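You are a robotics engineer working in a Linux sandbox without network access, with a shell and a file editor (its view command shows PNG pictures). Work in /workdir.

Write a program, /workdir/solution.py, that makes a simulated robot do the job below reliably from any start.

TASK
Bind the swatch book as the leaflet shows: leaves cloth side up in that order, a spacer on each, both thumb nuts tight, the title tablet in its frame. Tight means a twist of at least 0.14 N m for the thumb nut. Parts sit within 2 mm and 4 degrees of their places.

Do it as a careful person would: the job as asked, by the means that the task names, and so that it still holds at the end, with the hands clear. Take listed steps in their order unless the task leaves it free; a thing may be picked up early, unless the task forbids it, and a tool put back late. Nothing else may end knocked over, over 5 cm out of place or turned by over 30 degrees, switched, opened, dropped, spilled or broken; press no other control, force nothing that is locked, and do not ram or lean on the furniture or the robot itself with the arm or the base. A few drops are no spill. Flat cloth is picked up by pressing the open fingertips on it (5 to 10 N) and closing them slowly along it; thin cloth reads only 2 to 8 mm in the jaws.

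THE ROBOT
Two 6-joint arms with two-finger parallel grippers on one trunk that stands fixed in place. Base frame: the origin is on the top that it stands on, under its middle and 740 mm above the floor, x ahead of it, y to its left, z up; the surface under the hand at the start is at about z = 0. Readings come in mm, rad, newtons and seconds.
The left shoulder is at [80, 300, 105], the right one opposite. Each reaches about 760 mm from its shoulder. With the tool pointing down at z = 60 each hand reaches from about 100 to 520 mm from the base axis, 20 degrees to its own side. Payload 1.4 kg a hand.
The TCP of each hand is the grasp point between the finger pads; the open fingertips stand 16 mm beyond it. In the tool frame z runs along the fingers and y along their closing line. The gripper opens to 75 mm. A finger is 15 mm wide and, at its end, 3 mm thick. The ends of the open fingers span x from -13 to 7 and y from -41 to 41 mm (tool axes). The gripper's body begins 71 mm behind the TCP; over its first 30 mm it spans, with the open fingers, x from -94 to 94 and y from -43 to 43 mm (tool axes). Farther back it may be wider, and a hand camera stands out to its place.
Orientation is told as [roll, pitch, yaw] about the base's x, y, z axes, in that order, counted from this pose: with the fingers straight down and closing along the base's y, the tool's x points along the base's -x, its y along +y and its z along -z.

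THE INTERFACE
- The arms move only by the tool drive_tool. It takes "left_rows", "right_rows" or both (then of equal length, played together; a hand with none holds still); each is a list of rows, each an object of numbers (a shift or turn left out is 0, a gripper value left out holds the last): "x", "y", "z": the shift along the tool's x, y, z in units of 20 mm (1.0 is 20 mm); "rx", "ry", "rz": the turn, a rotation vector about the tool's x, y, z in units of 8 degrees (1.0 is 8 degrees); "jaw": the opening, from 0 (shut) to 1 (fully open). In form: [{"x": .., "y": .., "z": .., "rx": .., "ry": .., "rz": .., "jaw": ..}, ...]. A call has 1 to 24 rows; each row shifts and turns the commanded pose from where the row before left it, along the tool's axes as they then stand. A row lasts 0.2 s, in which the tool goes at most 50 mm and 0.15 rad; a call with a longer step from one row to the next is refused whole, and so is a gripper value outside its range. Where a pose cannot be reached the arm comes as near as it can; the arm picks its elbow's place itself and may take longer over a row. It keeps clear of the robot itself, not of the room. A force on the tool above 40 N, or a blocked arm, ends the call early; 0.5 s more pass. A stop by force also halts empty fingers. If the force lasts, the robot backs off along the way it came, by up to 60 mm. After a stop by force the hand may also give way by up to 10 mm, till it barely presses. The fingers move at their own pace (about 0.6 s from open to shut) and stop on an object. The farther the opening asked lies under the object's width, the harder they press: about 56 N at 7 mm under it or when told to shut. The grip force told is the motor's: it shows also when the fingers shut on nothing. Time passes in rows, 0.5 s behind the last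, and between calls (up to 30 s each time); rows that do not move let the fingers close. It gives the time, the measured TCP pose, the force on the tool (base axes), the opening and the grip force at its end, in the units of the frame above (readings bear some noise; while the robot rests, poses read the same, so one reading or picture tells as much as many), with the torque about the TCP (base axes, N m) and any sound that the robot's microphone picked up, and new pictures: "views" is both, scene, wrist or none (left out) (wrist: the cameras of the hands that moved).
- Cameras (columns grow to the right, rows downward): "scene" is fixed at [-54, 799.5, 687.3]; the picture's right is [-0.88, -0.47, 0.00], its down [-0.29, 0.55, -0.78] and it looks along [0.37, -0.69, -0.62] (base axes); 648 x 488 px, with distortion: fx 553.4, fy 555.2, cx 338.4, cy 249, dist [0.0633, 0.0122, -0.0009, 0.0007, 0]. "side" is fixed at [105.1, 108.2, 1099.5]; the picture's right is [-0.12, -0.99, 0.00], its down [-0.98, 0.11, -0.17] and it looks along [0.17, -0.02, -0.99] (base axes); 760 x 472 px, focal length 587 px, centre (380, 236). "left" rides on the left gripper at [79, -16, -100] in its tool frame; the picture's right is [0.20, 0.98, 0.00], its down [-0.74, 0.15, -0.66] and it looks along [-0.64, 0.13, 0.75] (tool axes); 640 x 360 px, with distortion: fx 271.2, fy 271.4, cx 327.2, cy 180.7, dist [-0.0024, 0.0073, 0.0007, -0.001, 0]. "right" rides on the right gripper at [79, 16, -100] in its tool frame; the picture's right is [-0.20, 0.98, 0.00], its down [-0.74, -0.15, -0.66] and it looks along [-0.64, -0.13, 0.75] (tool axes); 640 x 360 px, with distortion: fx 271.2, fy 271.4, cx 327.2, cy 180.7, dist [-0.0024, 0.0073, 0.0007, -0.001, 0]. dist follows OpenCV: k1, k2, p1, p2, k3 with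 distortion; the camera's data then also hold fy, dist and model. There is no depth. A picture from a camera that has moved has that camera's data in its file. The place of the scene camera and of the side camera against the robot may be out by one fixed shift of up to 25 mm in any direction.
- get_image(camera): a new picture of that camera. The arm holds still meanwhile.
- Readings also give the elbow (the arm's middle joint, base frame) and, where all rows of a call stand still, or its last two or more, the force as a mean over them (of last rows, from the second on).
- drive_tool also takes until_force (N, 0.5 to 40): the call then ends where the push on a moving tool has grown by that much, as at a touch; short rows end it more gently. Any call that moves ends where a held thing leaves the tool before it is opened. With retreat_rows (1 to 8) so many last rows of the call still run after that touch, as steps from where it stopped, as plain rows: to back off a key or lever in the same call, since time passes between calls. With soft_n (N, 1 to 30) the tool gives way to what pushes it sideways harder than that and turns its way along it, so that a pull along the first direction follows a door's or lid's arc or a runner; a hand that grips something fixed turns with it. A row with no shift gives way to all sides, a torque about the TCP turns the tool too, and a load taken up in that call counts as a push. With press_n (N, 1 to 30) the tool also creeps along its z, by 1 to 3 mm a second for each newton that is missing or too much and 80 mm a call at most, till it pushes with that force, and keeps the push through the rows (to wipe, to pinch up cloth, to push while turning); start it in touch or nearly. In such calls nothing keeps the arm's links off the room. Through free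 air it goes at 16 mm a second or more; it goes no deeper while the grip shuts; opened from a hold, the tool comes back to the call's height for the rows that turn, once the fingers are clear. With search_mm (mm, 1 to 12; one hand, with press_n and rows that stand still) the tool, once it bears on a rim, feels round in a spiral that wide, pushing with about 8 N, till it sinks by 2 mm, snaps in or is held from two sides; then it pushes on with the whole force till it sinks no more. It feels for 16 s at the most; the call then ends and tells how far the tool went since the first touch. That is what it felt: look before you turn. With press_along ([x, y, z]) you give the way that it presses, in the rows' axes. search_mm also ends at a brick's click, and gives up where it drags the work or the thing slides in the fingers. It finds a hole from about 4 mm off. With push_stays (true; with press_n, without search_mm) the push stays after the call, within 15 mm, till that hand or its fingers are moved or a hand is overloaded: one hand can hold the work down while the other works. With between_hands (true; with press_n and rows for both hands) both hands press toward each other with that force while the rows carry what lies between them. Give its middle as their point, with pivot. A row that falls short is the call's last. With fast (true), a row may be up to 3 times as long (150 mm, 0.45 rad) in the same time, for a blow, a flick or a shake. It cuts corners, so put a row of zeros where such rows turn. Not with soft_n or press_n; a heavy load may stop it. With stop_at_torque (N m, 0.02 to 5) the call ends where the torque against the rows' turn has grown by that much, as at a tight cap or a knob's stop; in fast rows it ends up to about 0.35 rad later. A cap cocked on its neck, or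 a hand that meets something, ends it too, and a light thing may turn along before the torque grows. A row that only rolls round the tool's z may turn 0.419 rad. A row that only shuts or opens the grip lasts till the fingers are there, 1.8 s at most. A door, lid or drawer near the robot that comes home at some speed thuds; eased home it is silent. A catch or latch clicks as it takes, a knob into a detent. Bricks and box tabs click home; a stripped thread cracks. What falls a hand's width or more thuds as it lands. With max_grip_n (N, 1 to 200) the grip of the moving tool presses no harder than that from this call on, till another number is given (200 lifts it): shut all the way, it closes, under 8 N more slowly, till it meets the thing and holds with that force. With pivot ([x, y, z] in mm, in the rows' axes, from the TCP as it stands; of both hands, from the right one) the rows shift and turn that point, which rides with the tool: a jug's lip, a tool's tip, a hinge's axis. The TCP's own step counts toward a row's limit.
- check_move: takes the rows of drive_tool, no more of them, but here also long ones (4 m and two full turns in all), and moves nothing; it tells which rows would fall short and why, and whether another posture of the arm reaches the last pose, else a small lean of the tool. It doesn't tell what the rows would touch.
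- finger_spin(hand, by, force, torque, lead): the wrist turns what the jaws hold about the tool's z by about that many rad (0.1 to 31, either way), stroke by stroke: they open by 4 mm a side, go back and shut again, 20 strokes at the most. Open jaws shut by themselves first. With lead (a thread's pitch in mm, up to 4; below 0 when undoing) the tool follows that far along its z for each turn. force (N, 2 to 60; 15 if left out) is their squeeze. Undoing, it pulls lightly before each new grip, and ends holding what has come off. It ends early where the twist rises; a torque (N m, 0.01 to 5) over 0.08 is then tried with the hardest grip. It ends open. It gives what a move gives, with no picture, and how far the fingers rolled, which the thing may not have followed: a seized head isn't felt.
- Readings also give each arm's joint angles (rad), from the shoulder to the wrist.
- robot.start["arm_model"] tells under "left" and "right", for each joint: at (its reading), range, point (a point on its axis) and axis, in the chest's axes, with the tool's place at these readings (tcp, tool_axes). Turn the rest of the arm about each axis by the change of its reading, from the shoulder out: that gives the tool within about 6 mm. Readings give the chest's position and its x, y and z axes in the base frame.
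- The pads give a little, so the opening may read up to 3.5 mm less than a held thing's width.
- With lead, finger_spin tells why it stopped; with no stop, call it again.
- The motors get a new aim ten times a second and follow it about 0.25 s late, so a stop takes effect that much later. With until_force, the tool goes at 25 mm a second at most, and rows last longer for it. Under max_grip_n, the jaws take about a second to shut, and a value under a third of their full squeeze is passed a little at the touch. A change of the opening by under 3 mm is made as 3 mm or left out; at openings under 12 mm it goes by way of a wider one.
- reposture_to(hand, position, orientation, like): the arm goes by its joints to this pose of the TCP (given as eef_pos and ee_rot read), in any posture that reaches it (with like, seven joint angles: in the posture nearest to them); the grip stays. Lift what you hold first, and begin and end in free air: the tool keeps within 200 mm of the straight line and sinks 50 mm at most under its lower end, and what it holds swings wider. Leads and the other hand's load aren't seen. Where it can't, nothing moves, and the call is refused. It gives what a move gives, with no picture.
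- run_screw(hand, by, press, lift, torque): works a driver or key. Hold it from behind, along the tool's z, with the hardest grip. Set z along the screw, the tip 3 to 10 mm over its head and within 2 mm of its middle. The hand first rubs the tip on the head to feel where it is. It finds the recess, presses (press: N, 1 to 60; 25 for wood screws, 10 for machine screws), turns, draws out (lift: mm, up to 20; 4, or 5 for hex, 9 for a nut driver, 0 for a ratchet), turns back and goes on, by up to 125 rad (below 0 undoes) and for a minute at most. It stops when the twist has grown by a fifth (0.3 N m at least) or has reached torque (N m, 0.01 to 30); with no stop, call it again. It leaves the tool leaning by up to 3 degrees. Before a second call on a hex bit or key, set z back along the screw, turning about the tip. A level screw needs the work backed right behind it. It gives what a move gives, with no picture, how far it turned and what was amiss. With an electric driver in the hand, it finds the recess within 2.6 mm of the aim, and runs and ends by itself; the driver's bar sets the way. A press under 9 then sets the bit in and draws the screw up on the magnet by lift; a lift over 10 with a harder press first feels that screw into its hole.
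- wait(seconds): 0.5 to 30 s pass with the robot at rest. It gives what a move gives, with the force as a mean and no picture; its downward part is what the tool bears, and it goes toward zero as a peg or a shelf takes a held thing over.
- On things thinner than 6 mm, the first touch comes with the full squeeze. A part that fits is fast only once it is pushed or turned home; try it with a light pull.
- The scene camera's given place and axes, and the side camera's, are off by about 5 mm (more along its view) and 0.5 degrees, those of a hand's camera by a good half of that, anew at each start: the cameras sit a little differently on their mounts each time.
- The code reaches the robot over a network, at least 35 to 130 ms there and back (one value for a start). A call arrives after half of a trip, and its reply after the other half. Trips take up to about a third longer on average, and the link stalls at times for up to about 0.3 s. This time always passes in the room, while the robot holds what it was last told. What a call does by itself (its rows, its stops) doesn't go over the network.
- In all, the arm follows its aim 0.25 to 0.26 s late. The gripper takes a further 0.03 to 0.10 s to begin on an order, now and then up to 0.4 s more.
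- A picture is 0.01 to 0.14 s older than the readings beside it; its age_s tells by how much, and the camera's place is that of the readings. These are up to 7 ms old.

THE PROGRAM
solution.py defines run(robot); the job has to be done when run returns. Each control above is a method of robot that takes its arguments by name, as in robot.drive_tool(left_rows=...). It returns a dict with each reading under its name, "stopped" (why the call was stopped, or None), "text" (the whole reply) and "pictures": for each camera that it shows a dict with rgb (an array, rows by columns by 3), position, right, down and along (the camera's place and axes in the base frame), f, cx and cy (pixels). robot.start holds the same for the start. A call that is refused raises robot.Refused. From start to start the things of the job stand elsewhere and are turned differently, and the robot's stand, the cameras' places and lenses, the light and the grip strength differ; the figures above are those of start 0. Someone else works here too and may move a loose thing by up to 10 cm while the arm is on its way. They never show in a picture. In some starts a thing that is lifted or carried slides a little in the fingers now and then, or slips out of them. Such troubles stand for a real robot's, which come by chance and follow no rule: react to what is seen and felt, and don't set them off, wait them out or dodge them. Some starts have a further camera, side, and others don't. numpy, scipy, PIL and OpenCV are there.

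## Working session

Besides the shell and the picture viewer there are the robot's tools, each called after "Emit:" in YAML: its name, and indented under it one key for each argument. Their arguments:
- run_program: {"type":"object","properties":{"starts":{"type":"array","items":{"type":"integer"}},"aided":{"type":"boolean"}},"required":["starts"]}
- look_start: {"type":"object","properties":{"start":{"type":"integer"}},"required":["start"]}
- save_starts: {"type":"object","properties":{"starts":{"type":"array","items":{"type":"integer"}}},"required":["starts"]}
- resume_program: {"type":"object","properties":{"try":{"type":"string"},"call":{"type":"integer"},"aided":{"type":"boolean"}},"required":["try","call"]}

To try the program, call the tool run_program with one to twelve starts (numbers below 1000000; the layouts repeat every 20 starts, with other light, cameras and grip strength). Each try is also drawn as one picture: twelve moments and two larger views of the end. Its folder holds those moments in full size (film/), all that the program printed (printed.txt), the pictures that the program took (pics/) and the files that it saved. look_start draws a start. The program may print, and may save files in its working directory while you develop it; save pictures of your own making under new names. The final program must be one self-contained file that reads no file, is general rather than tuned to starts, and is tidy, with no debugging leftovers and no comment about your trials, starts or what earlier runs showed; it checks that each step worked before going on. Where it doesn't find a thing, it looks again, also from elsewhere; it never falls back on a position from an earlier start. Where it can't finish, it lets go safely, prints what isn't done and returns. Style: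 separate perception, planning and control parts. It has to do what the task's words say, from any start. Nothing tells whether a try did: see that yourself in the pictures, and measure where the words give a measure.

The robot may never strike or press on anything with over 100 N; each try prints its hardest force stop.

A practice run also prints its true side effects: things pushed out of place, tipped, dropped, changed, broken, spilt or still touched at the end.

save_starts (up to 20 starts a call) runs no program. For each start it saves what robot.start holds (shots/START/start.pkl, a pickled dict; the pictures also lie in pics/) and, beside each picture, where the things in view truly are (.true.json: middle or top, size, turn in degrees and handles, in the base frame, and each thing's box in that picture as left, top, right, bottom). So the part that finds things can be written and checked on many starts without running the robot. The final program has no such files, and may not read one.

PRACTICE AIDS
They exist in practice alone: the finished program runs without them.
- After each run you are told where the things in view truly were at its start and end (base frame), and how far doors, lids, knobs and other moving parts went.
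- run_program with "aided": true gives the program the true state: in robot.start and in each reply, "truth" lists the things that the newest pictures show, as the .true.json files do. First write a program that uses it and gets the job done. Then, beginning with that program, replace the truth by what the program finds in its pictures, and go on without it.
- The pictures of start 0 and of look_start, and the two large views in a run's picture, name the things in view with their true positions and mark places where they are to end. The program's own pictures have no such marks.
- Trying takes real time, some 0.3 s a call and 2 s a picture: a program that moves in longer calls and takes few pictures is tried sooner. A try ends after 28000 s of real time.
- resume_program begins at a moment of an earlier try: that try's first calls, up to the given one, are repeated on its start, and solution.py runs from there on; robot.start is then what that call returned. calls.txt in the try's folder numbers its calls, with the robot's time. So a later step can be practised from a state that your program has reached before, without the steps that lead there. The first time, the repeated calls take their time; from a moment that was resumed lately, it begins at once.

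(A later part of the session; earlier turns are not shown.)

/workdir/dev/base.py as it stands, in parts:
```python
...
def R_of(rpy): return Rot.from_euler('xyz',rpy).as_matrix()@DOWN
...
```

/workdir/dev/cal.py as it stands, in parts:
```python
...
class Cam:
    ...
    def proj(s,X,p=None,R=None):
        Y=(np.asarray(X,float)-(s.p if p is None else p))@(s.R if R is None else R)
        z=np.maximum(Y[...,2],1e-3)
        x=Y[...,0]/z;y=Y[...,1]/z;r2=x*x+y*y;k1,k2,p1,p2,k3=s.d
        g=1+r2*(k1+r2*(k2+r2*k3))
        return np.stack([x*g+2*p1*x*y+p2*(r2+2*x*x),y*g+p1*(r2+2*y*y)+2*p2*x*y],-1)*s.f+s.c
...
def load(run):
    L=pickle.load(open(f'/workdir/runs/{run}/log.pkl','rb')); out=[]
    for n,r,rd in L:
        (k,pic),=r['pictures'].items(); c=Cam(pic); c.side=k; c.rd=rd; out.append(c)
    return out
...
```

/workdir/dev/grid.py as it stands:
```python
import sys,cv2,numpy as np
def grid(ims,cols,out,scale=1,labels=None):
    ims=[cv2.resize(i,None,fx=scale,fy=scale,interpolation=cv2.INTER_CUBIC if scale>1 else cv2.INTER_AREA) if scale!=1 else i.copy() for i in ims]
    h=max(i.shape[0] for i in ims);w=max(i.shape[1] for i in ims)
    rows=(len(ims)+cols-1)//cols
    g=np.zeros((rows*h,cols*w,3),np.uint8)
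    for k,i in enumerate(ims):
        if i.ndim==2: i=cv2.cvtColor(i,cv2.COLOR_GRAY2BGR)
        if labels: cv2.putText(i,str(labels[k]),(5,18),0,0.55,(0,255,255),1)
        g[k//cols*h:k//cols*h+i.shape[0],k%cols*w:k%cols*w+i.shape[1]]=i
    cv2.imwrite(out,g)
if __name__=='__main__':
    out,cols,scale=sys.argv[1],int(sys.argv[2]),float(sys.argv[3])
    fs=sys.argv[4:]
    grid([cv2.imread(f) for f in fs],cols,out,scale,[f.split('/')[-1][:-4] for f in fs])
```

View /workdir/v/a.png

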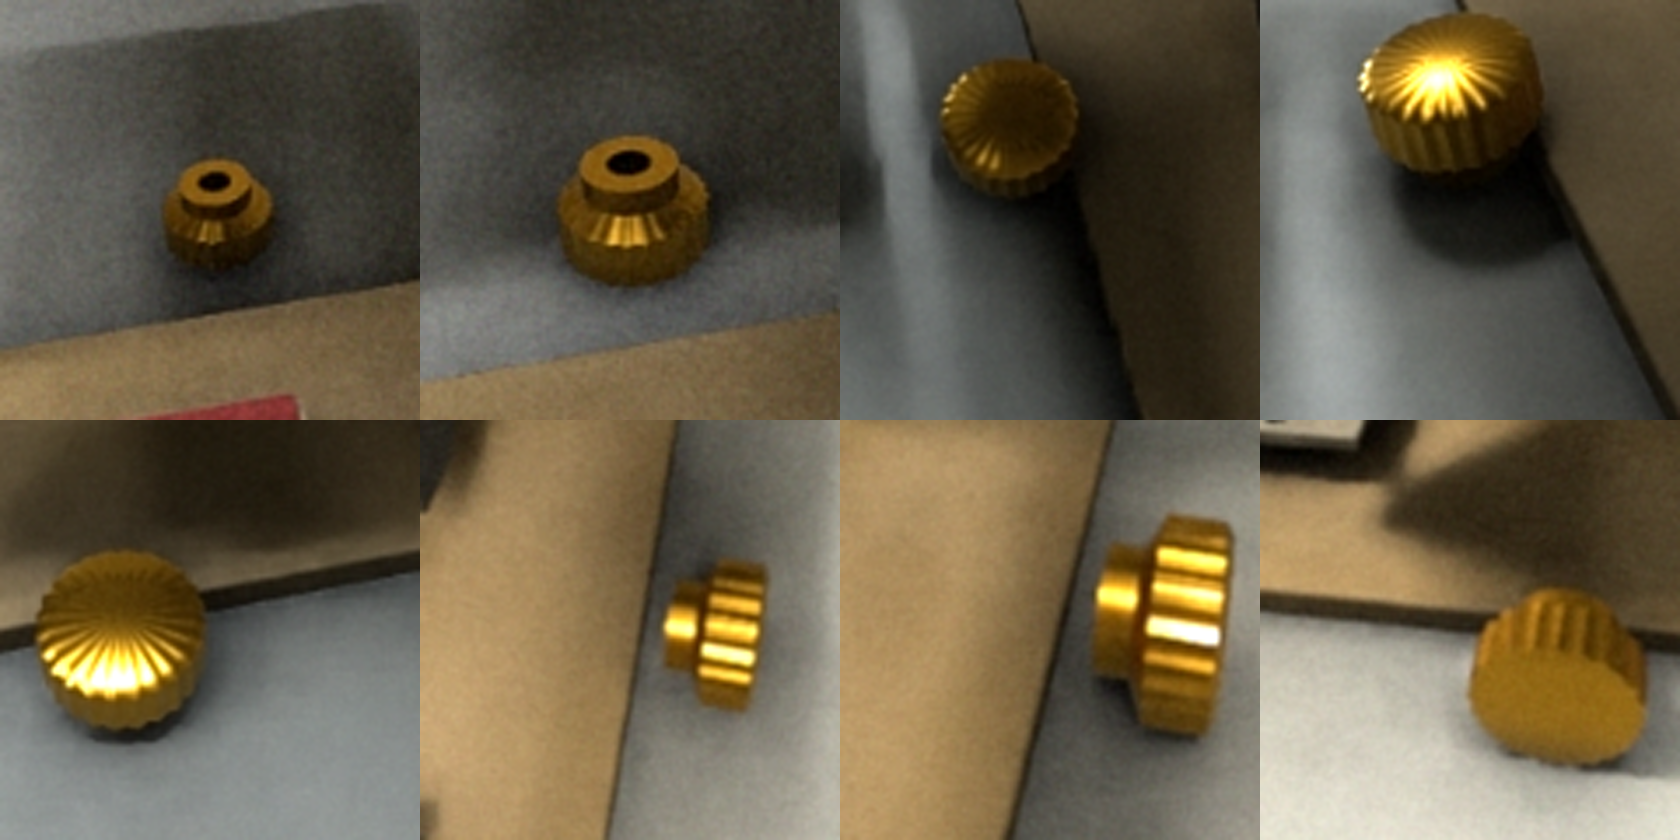

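View /workdir/v/b.png

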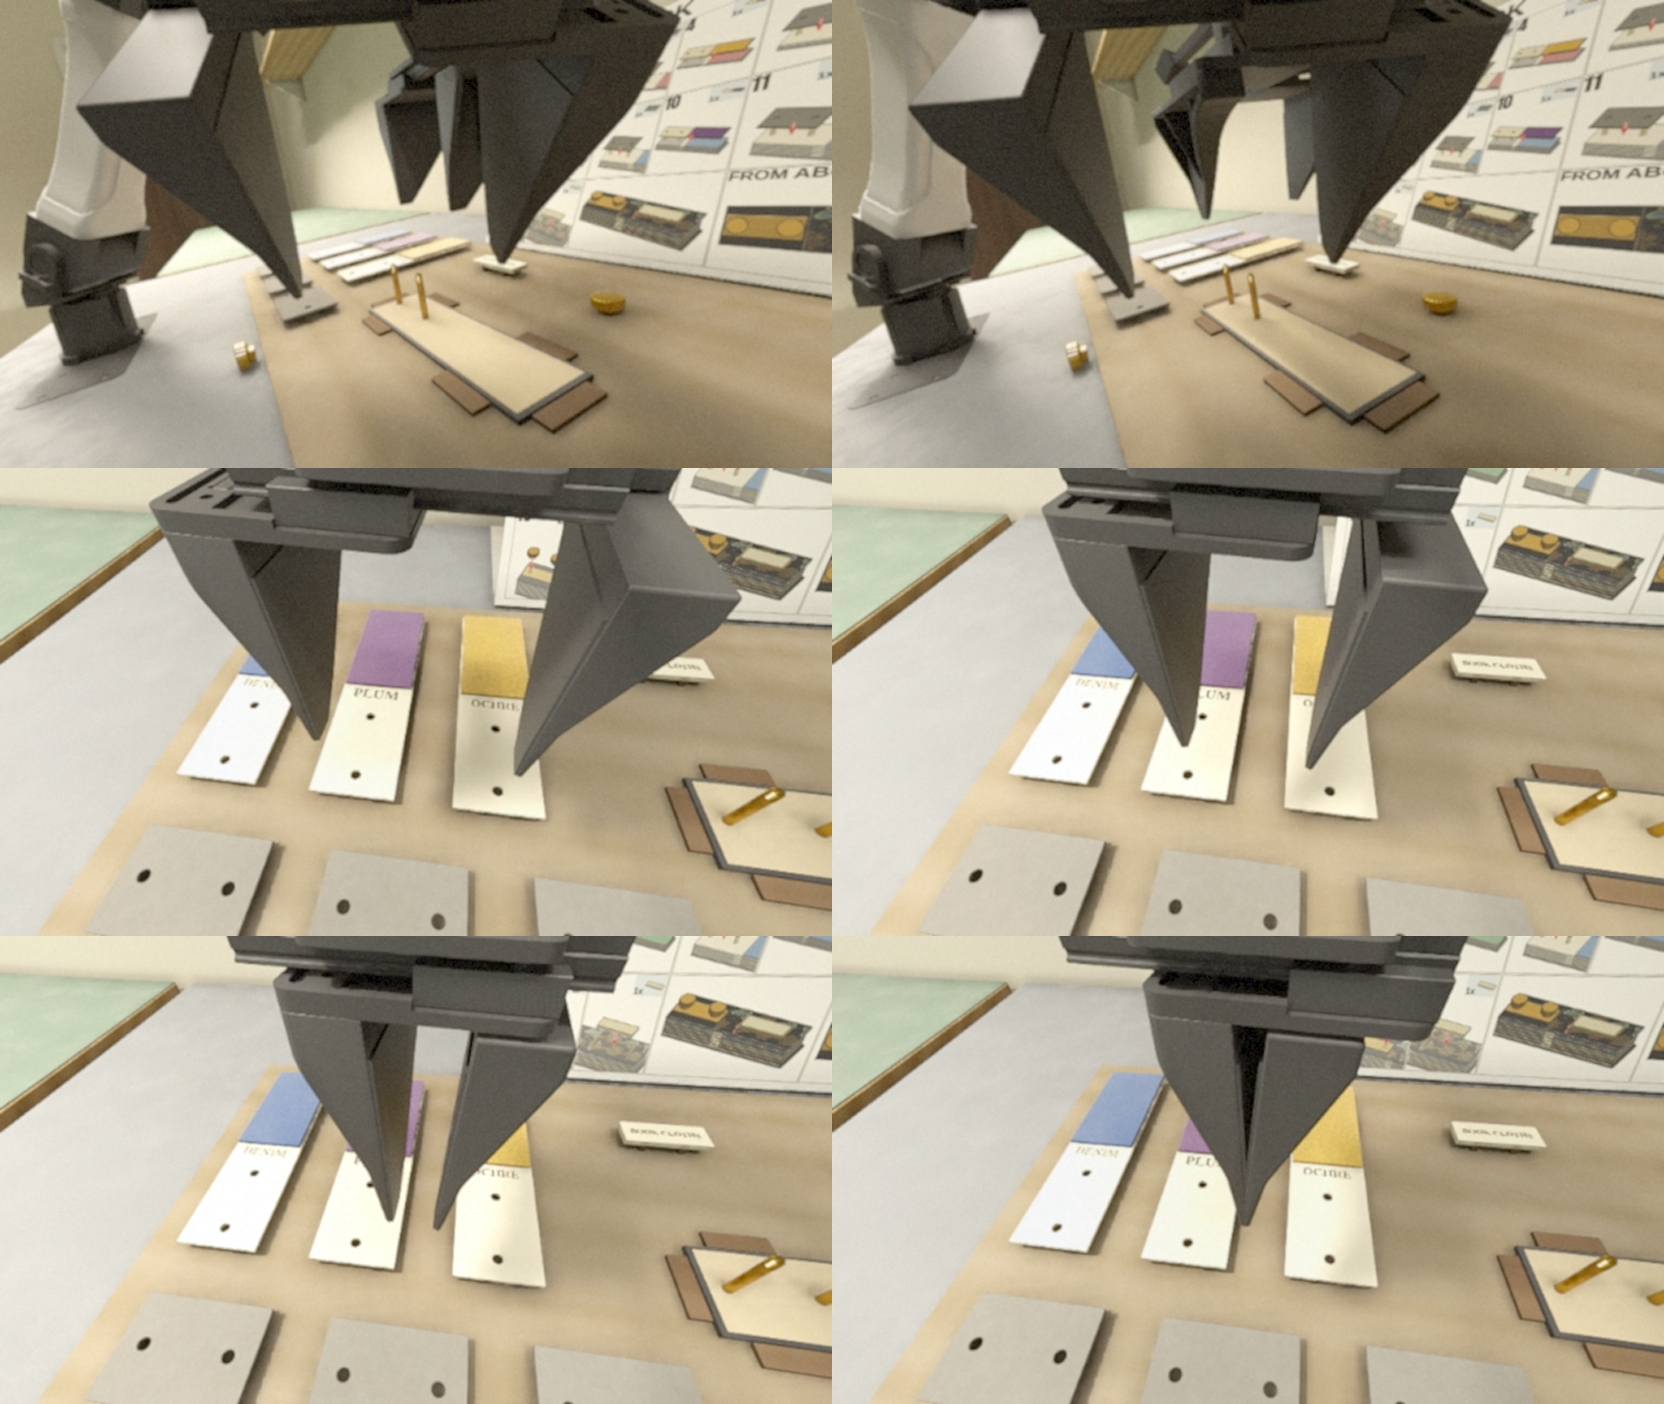

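```bash
cd /workdir/dev; cat > t5.py <<'E'
from cal import *
from base import R_of
D=load('006_start12')
g=lambda im:(255*(im[...,::-1]/255.)**0.55).astype(np.uint8)
# side view of the left fingers from the right camera, on the plane of each finger
c=D[-2];p=np.array(c.rd['left_eef_pos']);R=R_of(c.rd['left_ee_rot']);k=7
ims=[]
for y in (-37.5,37.5):
    xs=np.arange(-50,40,1/k);zs=np.arange(-70,40,1/k)
    X=p+np.stack(np.broadcast_arrays(xs[None],y,zs[:,None]),-1)@R.T
    uv=c.proj(X).astype(np.float32);im=g(cv2.remap(c.rgb,uv[...,0],uv[...,1],cv2.INTER_CUBIC)).copy()
    for x in range(-40,40,10):
        for z in range(-60,40,10): cv2.circle(im,((x+50)*k,(z+70)*k),2 if (x or z) else 5,(0,255,0),-1)
    ims.append(im)
# own camera: mean over the starts, on the plane of the inner faces
S=[pickle.load(open(f'/workdir/shots/{i}/start.pkl','rb')) for i in range(20)]
for side in('left','right'):
    print(side,[ (s['pictures'][side]['f'],s['pictures'][side]['cx'],s['pictures'][side]['cy']) for s in S[:5]])
    for s in S[:4]:
        c=Cam(s['pictures'][side]);p=np.array(s[side+'_eef_pos']);R=R_of(s[side+'_ee_rot']);print(np.round(R.T@(c.p-p),2),np.round((R.T@c.R).T.ravel(),4))
grid(ims,2,'/workdir/v/a.png')
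ims=[]
for s in S[:10]:
    c=Cam(s['pictures']['left']);ims.append(g(c.rgb[100:220,190:450]))
grid(ims,3,'/workdir/v/b.png',2.4)
E
python3 t5.py
```

```text
left [(271.2, 327.2, 180.7), (271.2, 327.2, 180.7), (271.2, 327.2, 180.7), (271.2, 327.2, 180.7), (271.2, 327.2, 180.7)]
[ 78.94 -17.   -99.63] [ 0.2035  0.9791 -0.0019 -0.7382  0.1521 -0.6572 -0.6432  0.1352  0.7537]
[ 79.5  -16.4  -99.02] [ 2.035e-01  9.791e-01 -2.000e-04 -7.376e-01  1.532e-01 -6.576e-01
 -6.438e-01  1.340e-01  7.534e-01]
[ 78.79 -16.55 -99.96] [ 2.045e-01  9.789e-01  2.000e-04 -7.386e-01  1.545e-01 -6.562e-01
 -6.424e-01  1.340e-01  7.546e-01]
[ 79.01 -16.4  -99.6 ] [ 2.031e-01  9.792e-01 -2.000e-04 -7.392e-01  1.532e-01 -6.558e-01
 -6.421e-01  1.333e-01  7.549e-01]
right [(271.2, 327.2, 180.7), (271.2, 327.2, 180.7), (271.2, 327.2, 180.7), (271.2, 327.2, 180.7), (271.2, 327.2, 180.7)]
[ 79.06  16.1  -99.65] [-2.039e-01  9.790e-01 -5.000e-04 -7.386e-01 -1.541e-01 -6.563e-01
 -6.426e-01 -1.334e-01  7.545e-01]
[  78.91   16.25 -100.12] [-2.015e-01  9.795e-01 -2.000e-04 -7.386e-01 -1.521e-01 -6.568e-01
 -6.434e-01 -1.322e-01  7.541e-01]
[  78.72   16.28 -100.02] [-0.2014  0.9795  0.0011 -0.7391 -0.1512 -0.6564 -0.6428 -0.1331  0.7544]
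[  78.94   16.3  -100.24] [-2.026e-01  9.793e-01 -4.000e-04 -7.393e-01 -1.532e-01 -6.557e-01
 -6.421e-01 -1.326e-01  7.550e-01]
```

View /workdir/v/a.png

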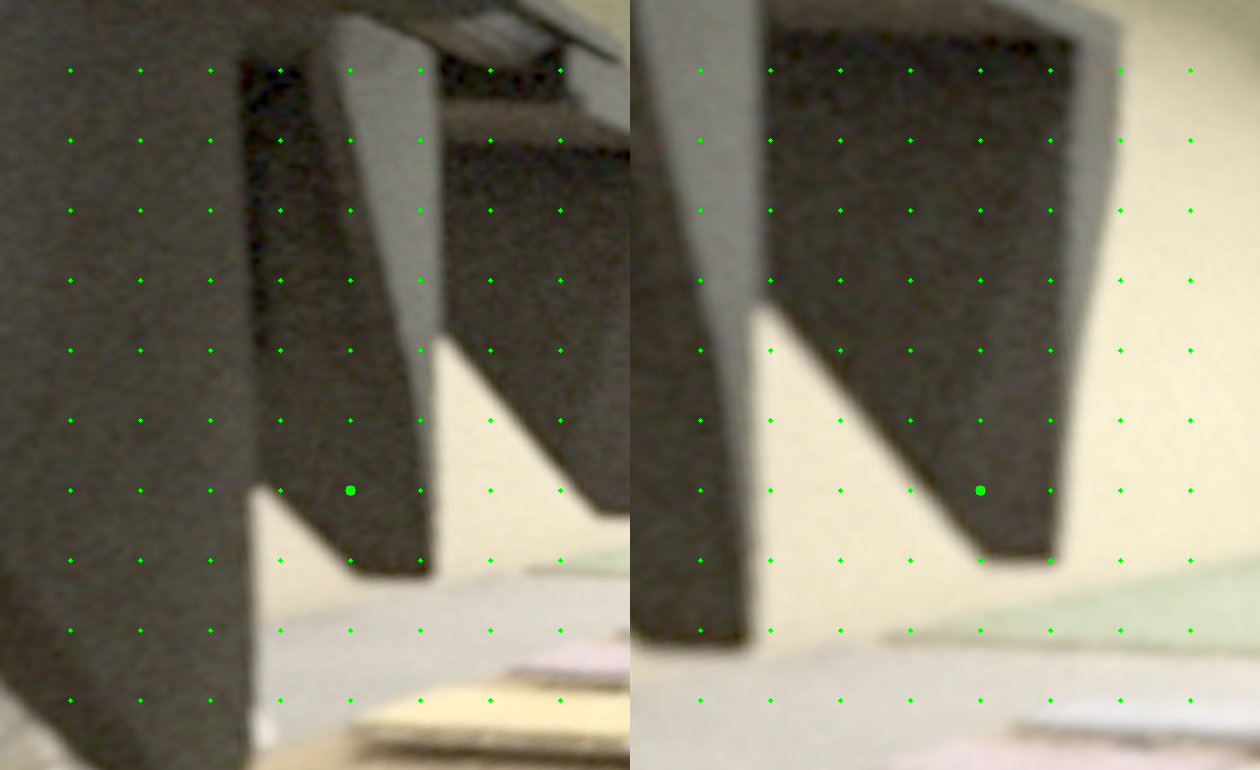

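View /workdir/v/b.png

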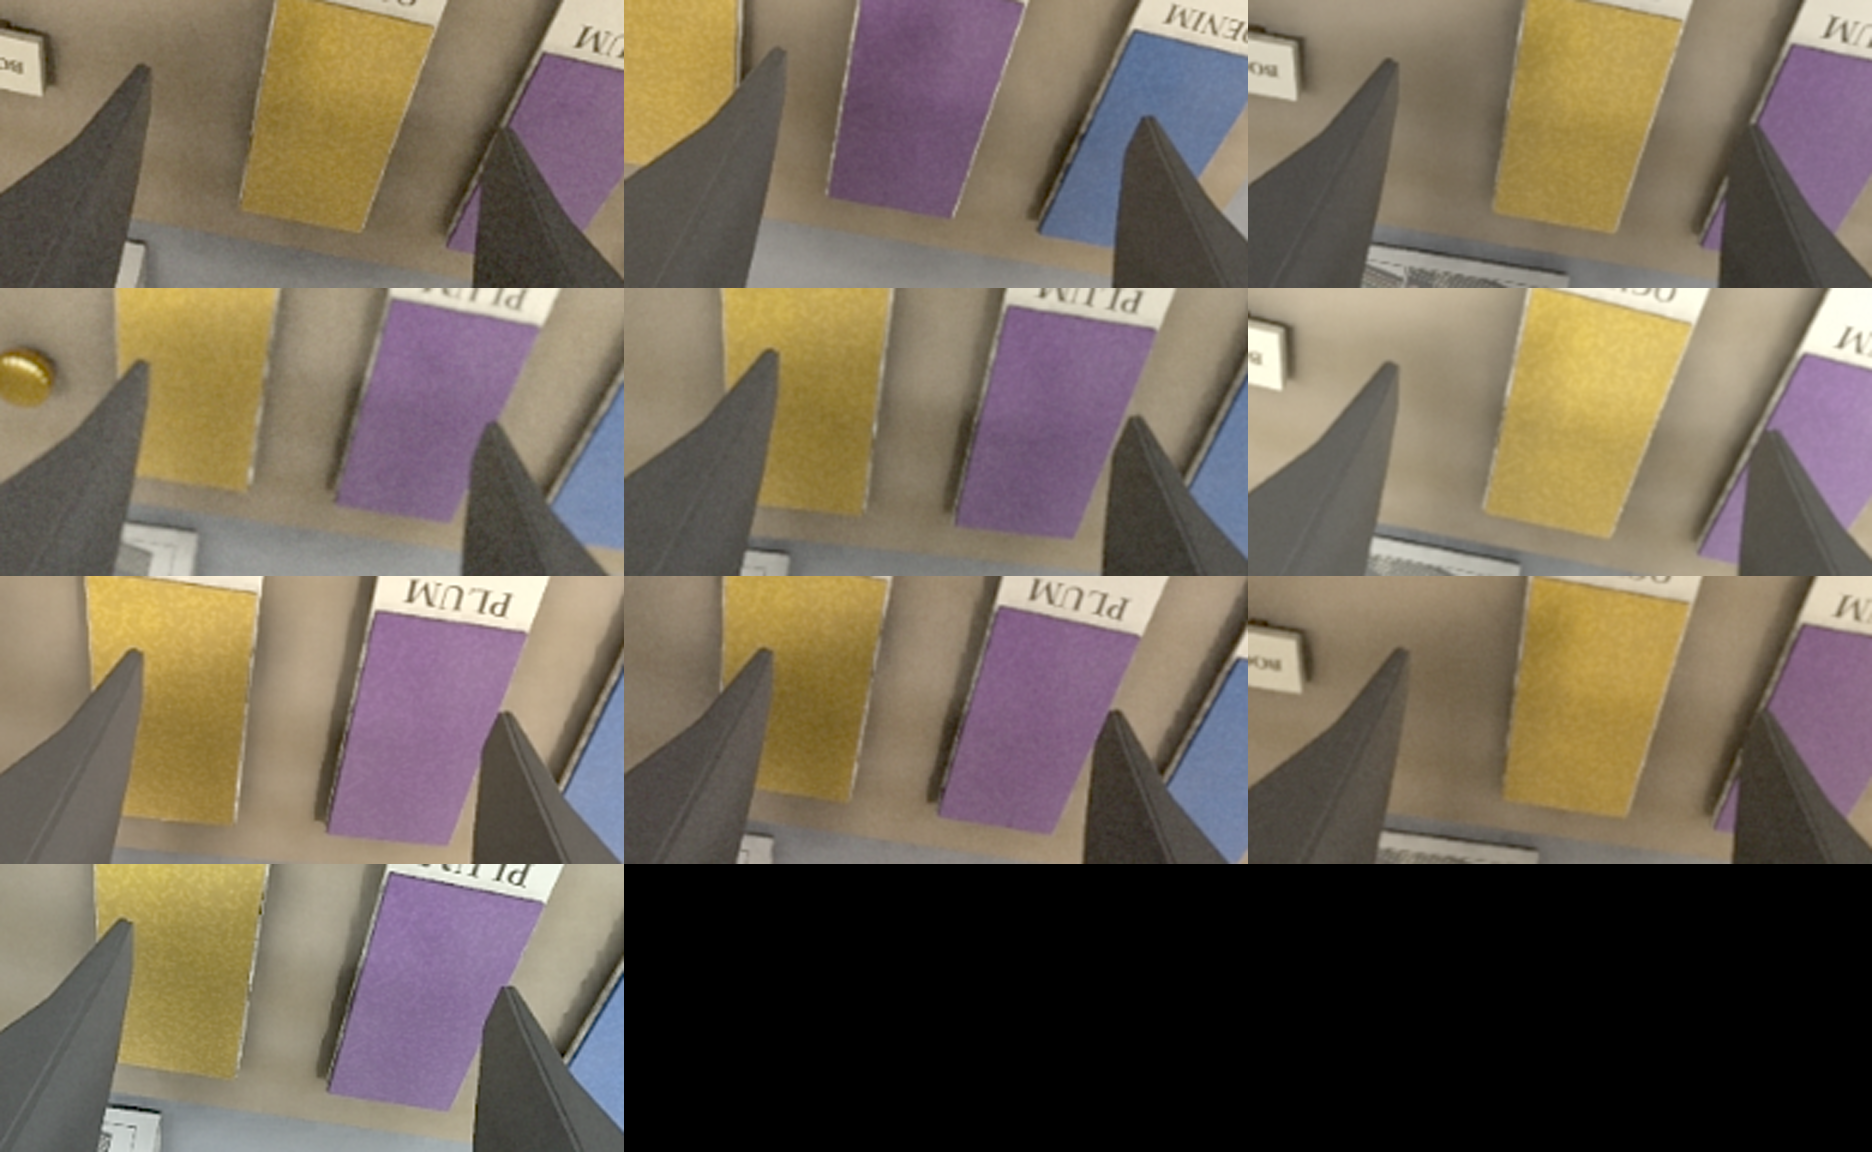

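```bash
cd /workdir/dev; cat > t6.py <<'E'
from cal import *
D=load('006_start12')
g=lambda im:(255*(im[...,::-1]/255.)**0.55).astype(np.uint8)
ims=[]
for c in (D[3],D[7]):
    print(c.rd['left_gripper_width'])
    k=3;x0,y0=80,110
    im=cv2.resize(g(c.rgb)[y0:,x0:560],None,fx=k,fy=k,interpolation=cv2.INTER_CUBIC)
    for x in range(100,560,20):
        cv2.putText(im,str(x),((x-x0)*k-10,12),0,.4,(0,0,255))
        for y in range(120,360,20): cv2.circle(im,((x-x0)*k+1,(y-y0)*k+1),1,(0,255,0),-1);cv2.putText(im,str(y),(0,(y-y0)*k+4),0,.4,(0,0,255))
    ims.append(im)
grid(ims,1,'/workdir/v/a.png')
print([c.rd['left_gripper_width'] for c in D[3:9]])
E
python3 t6.py
```

```text
75.0
15.0
[75.0, 60.0, 45.0, 30.0, 15.0, 0.0]
```

View /workdir/v/a.png

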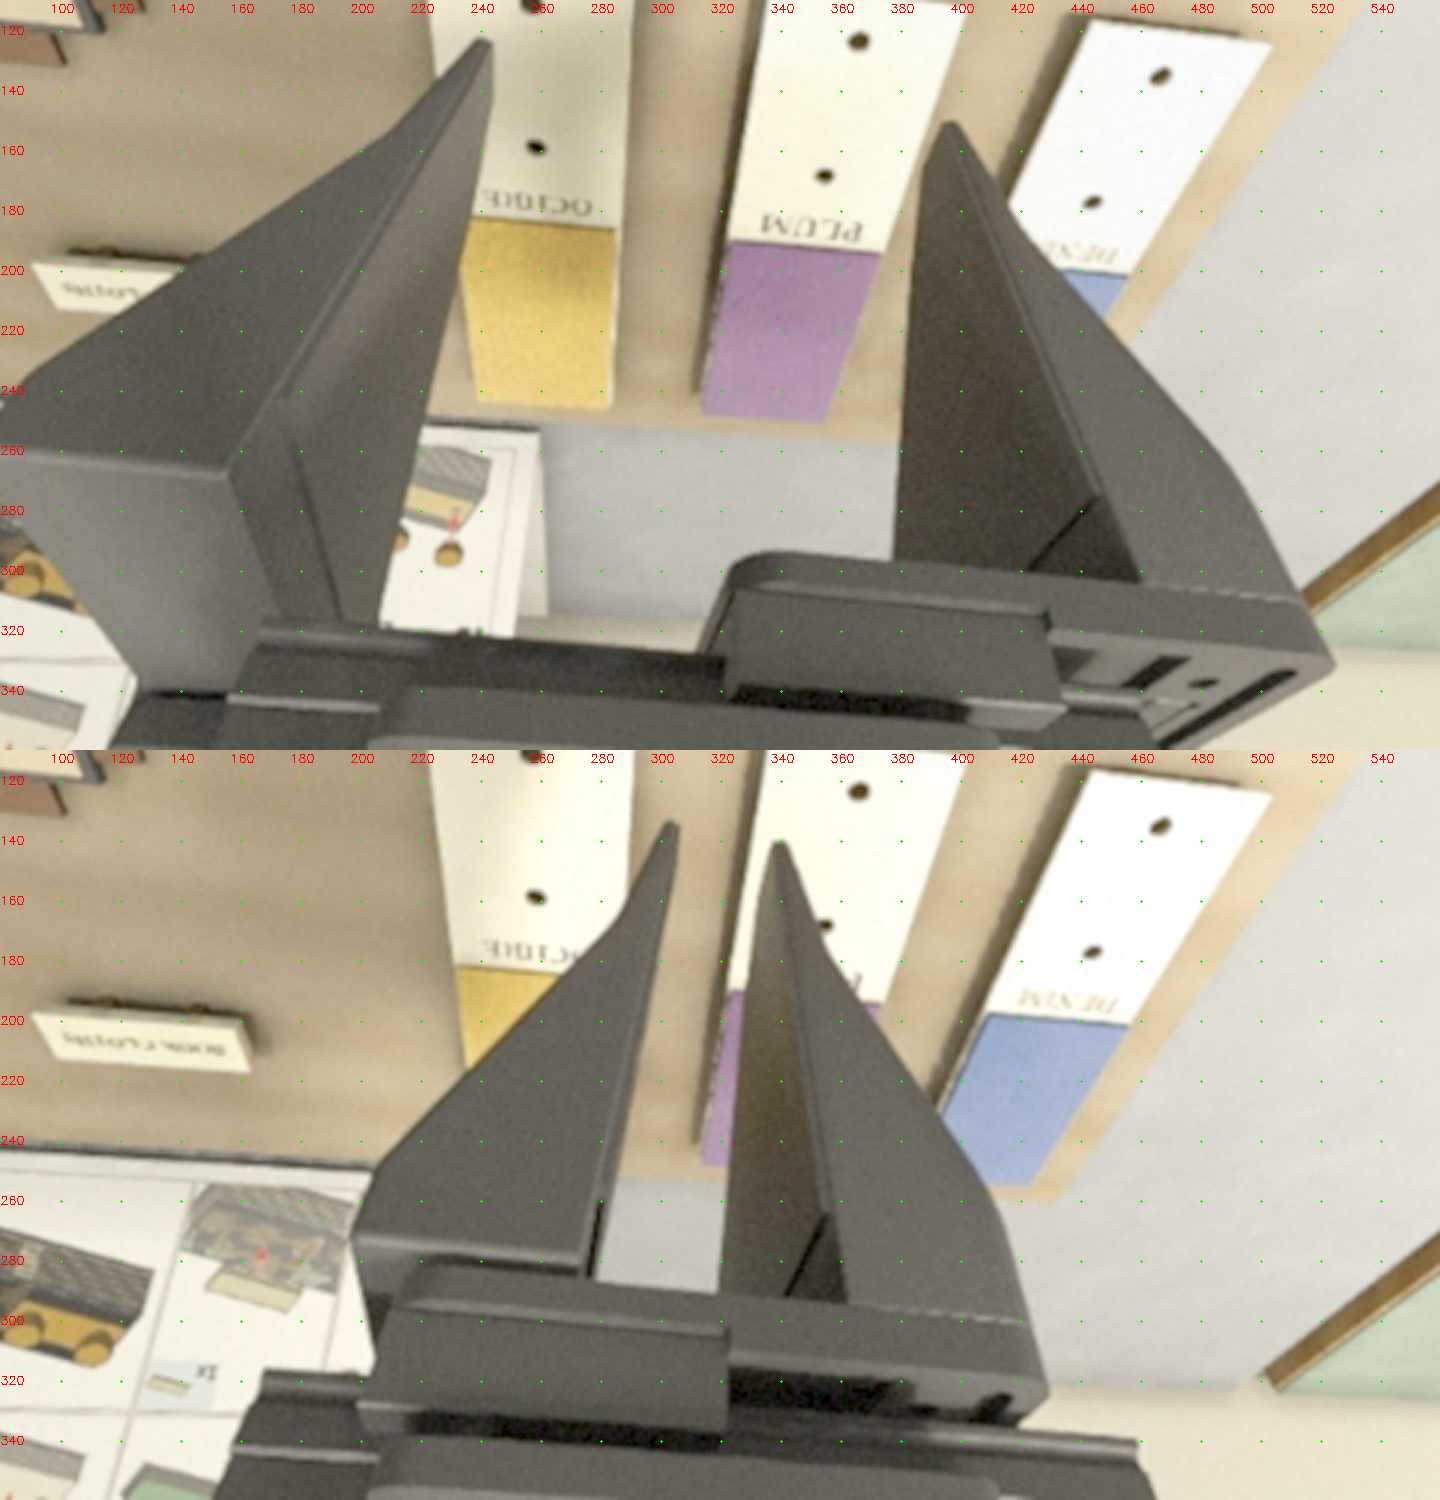

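```bash
cd /workdir && ls && ls dev runs && cat dev/base.py && cat dev/cal.py
```

```text
dev
pics
runs
shots
solution.py
start0
tab.py
v
dev:
C0.pkl
C1.pkl
ba.py
base.py
cal.py
fit0.py
grid.py
kin0.py
t1.py
t2.py
t3.py
t4.py
t5.py
t6.py

runs:
002_start1
003_start0
004_start0
005_start0
005_start1
006_start10
006_start12
006_start3
import numpy as np, pickle, cv2
from scipy.spatial.transform import Rotation as Rot
DOWN=np.diag([-1.,1.,-1.])
def R_of(rpy): return Rot.from_euler('xyz',rpy).as_matrix()@DOWN
def rpy_of(R): return Rot.from_matrix(R@DOWN.T).as_euler('xyz')
LOG=[]
class Arm:
    def __init__(s,robot,side):
        s.robot=robot; s.side=side; s.r=robot.start
    def pose(s): return np.array(s.r[s.side+'_eef_pos']),R_of(s.r[s.side+'_ee_rot'])
    def rows(s,p0,R0,p1,R1,step=30,rstep=0.12):
        rv=Rot.from_matrix(R0.T@R1).as_rotvec()
        n=int(max(1,np.ceil(np.linalg.norm(p1-p0)/step),np.ceil(np.linalg.norm(rv)/rstep)))
        rows=[];R=R0
        for i in range(n):
            d=R.T@(p1-p0)/n/20; w=np.degrees(rv/n)/8
            rows.append(dict(x=d[0],y=d[1],z=d[2],rx=w[0],ry=w[1],rz=w[2]))
            R=R@Rot.from_rotvec(rv/n).as_matrix()
        return [{k:float(v) for k,v in r.items()} for r in rows]
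    def drive(s,rows,**kw):
        s.r=s.robot.drive_tool(**{s.side+'_rows':rows},**kw); return s.r
    def go(s,p,rpy,step=30,**kw):
        p0,R0=s.pose()
        rows=s.rows(p0,R0,np.array(p,float),R_of(rpy),step)
        while rows:
            s.drive(rows[:24],**kw); rows=rows[24:]
        s.show('go %s %s'%(np.round(p,1),np.round(rpy,3)))
    def show(s,tag=''):
        r=s.r;k=s.side
        print(tag,'| t',r['t'],r[k+'_eef_pos'],r[k+'_ee_rot'],'F',r[k+'_contact_force'],'T',r[k+'_ft_torque'],'w',r[k+'_gripper_width'],r[k+'_grasp_force'],'q',r[k+'_joint angles'],r['stopped'])
    def snap(s,name,cam=None):
        r=s.robot.get_image(camera=cam or s.side)
        LOG.append((name,r,s.r)); return r
def dump(): pickle.dump(LOG,open('log.pkl','wb'))
import numpy as np, cv2, pickle, sys
from scipy.spatial.transform import Rotation as Rot
sys.path.insert(0,'/workdir/dev')
from grid import grid
class Cam:
    def __init__(s,pic):
        s.p=np.array(pic['position'],float); R=np.stack([pic['right'],pic['down'],pic['along']],1).astype(float)
        u,_,vt=np.linalg.svd(R); s.R=u@vt
        s.f=np.array([pic['f'],pic.get('fy',pic['f'])]); s.c=np.array([pic['cx'],pic['cy']]); s.d=np.array(pic.get('dist',[0]*5),float)
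        s.rgb=pic['rgb']; s.p0=s.p.copy(); s.R0=s.R.copy()
    def proj(s,X,p=None,R=None):
        Y=(np.asarray(X,float)-(s.p if p is None else p))@(s.R if R is None else R)
        z=np.maximum(Y[...,2],1e-3)
        x=Y[...,0]/z;y=Y[...,1]/z;r2=x*x+y*y;k1,k2,p1,p2,k3=s.d
        g=1+r2*(k1+r2*(k2+r2*k3))
        return np.stack([x*g+2*p1*x*y+p2*(r2+2*x*x),y*g+p1*(r2+2*y*y)+2*p2*x*y],-1)*s.f+s.c
    def ray(s,uv):
        K=np.array([[s.f[0],0,s.c[0]],[0,s.f[1],s.c[1]],[0,0,1]])
        n=cv2.undistortPoints(np.array(uv,float).reshape(-1,1,2),K,s.d).reshape(-1,2)
        return np.c_[n,np.ones(len(n))]@s.R.T
    def on(s,uv,z):
        d=s.ray(uv); return s.p+d*((z-s.p[2])/d[:,2])[:,None]
    def top(s,x0,x1,y0,y1,z,k=4):
        xs=np.arange(x1,x0,-1/k);ys=np.arange(y1,y0,-1/k)
        X=np.stack(np.broadcast_arrays(xs[:,None],ys[None],z),-1)
        uv=s.proj(X).astype(np.float32)
        return cv2.remap(s.rgb,uv[...,0],uv[...,1],cv2.INTER_CUBIC)
def load(run):
    L=pickle.load(open(f'/workdir/runs/{run}/log.pkl','rb')); out=[]
    for n,r,rd in L:
        (k,pic),=r['pictures'].items(); c=Cam(pic); c.side=k; c.rd=rd; out.append(c)
    return out
def rect(cx,cy,lx,ly,z):
    P=np.array([[cx-lx/2,cy-ly/2,z],[cx+lx/2,cy-ly/2,z],[cx+lx/2,cy+ly/2,z],[cx-lx/2,cy+ly/2,z]])
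    return [(P[i],P[(i+1)%4]) for i in range(4)]
def draw(c,segs,k=1,col=(0,255,0),im=None):
    if im is None: im=cv2.resize(c.rgb[...,::-1],None,fx=k,fy=k,interpolation=cv2.INTER_CUBIC)
    for a,b in segs:
        X=a+(b-a)*np.linspace(0,1,40)[:,None]
        ok=((X-c.p)@c.R)[:,2]>10
        uv=(c.proj(X)+0.5)*k-0.5; ok&=np.abs(uv).max(1)<4000
        if ok.sum()>1: cv2.polylines(im,[np.round(uv[ok]*16).astype(np.int32)],False,col,1,cv2.LINE_AA,4)
    return im
```

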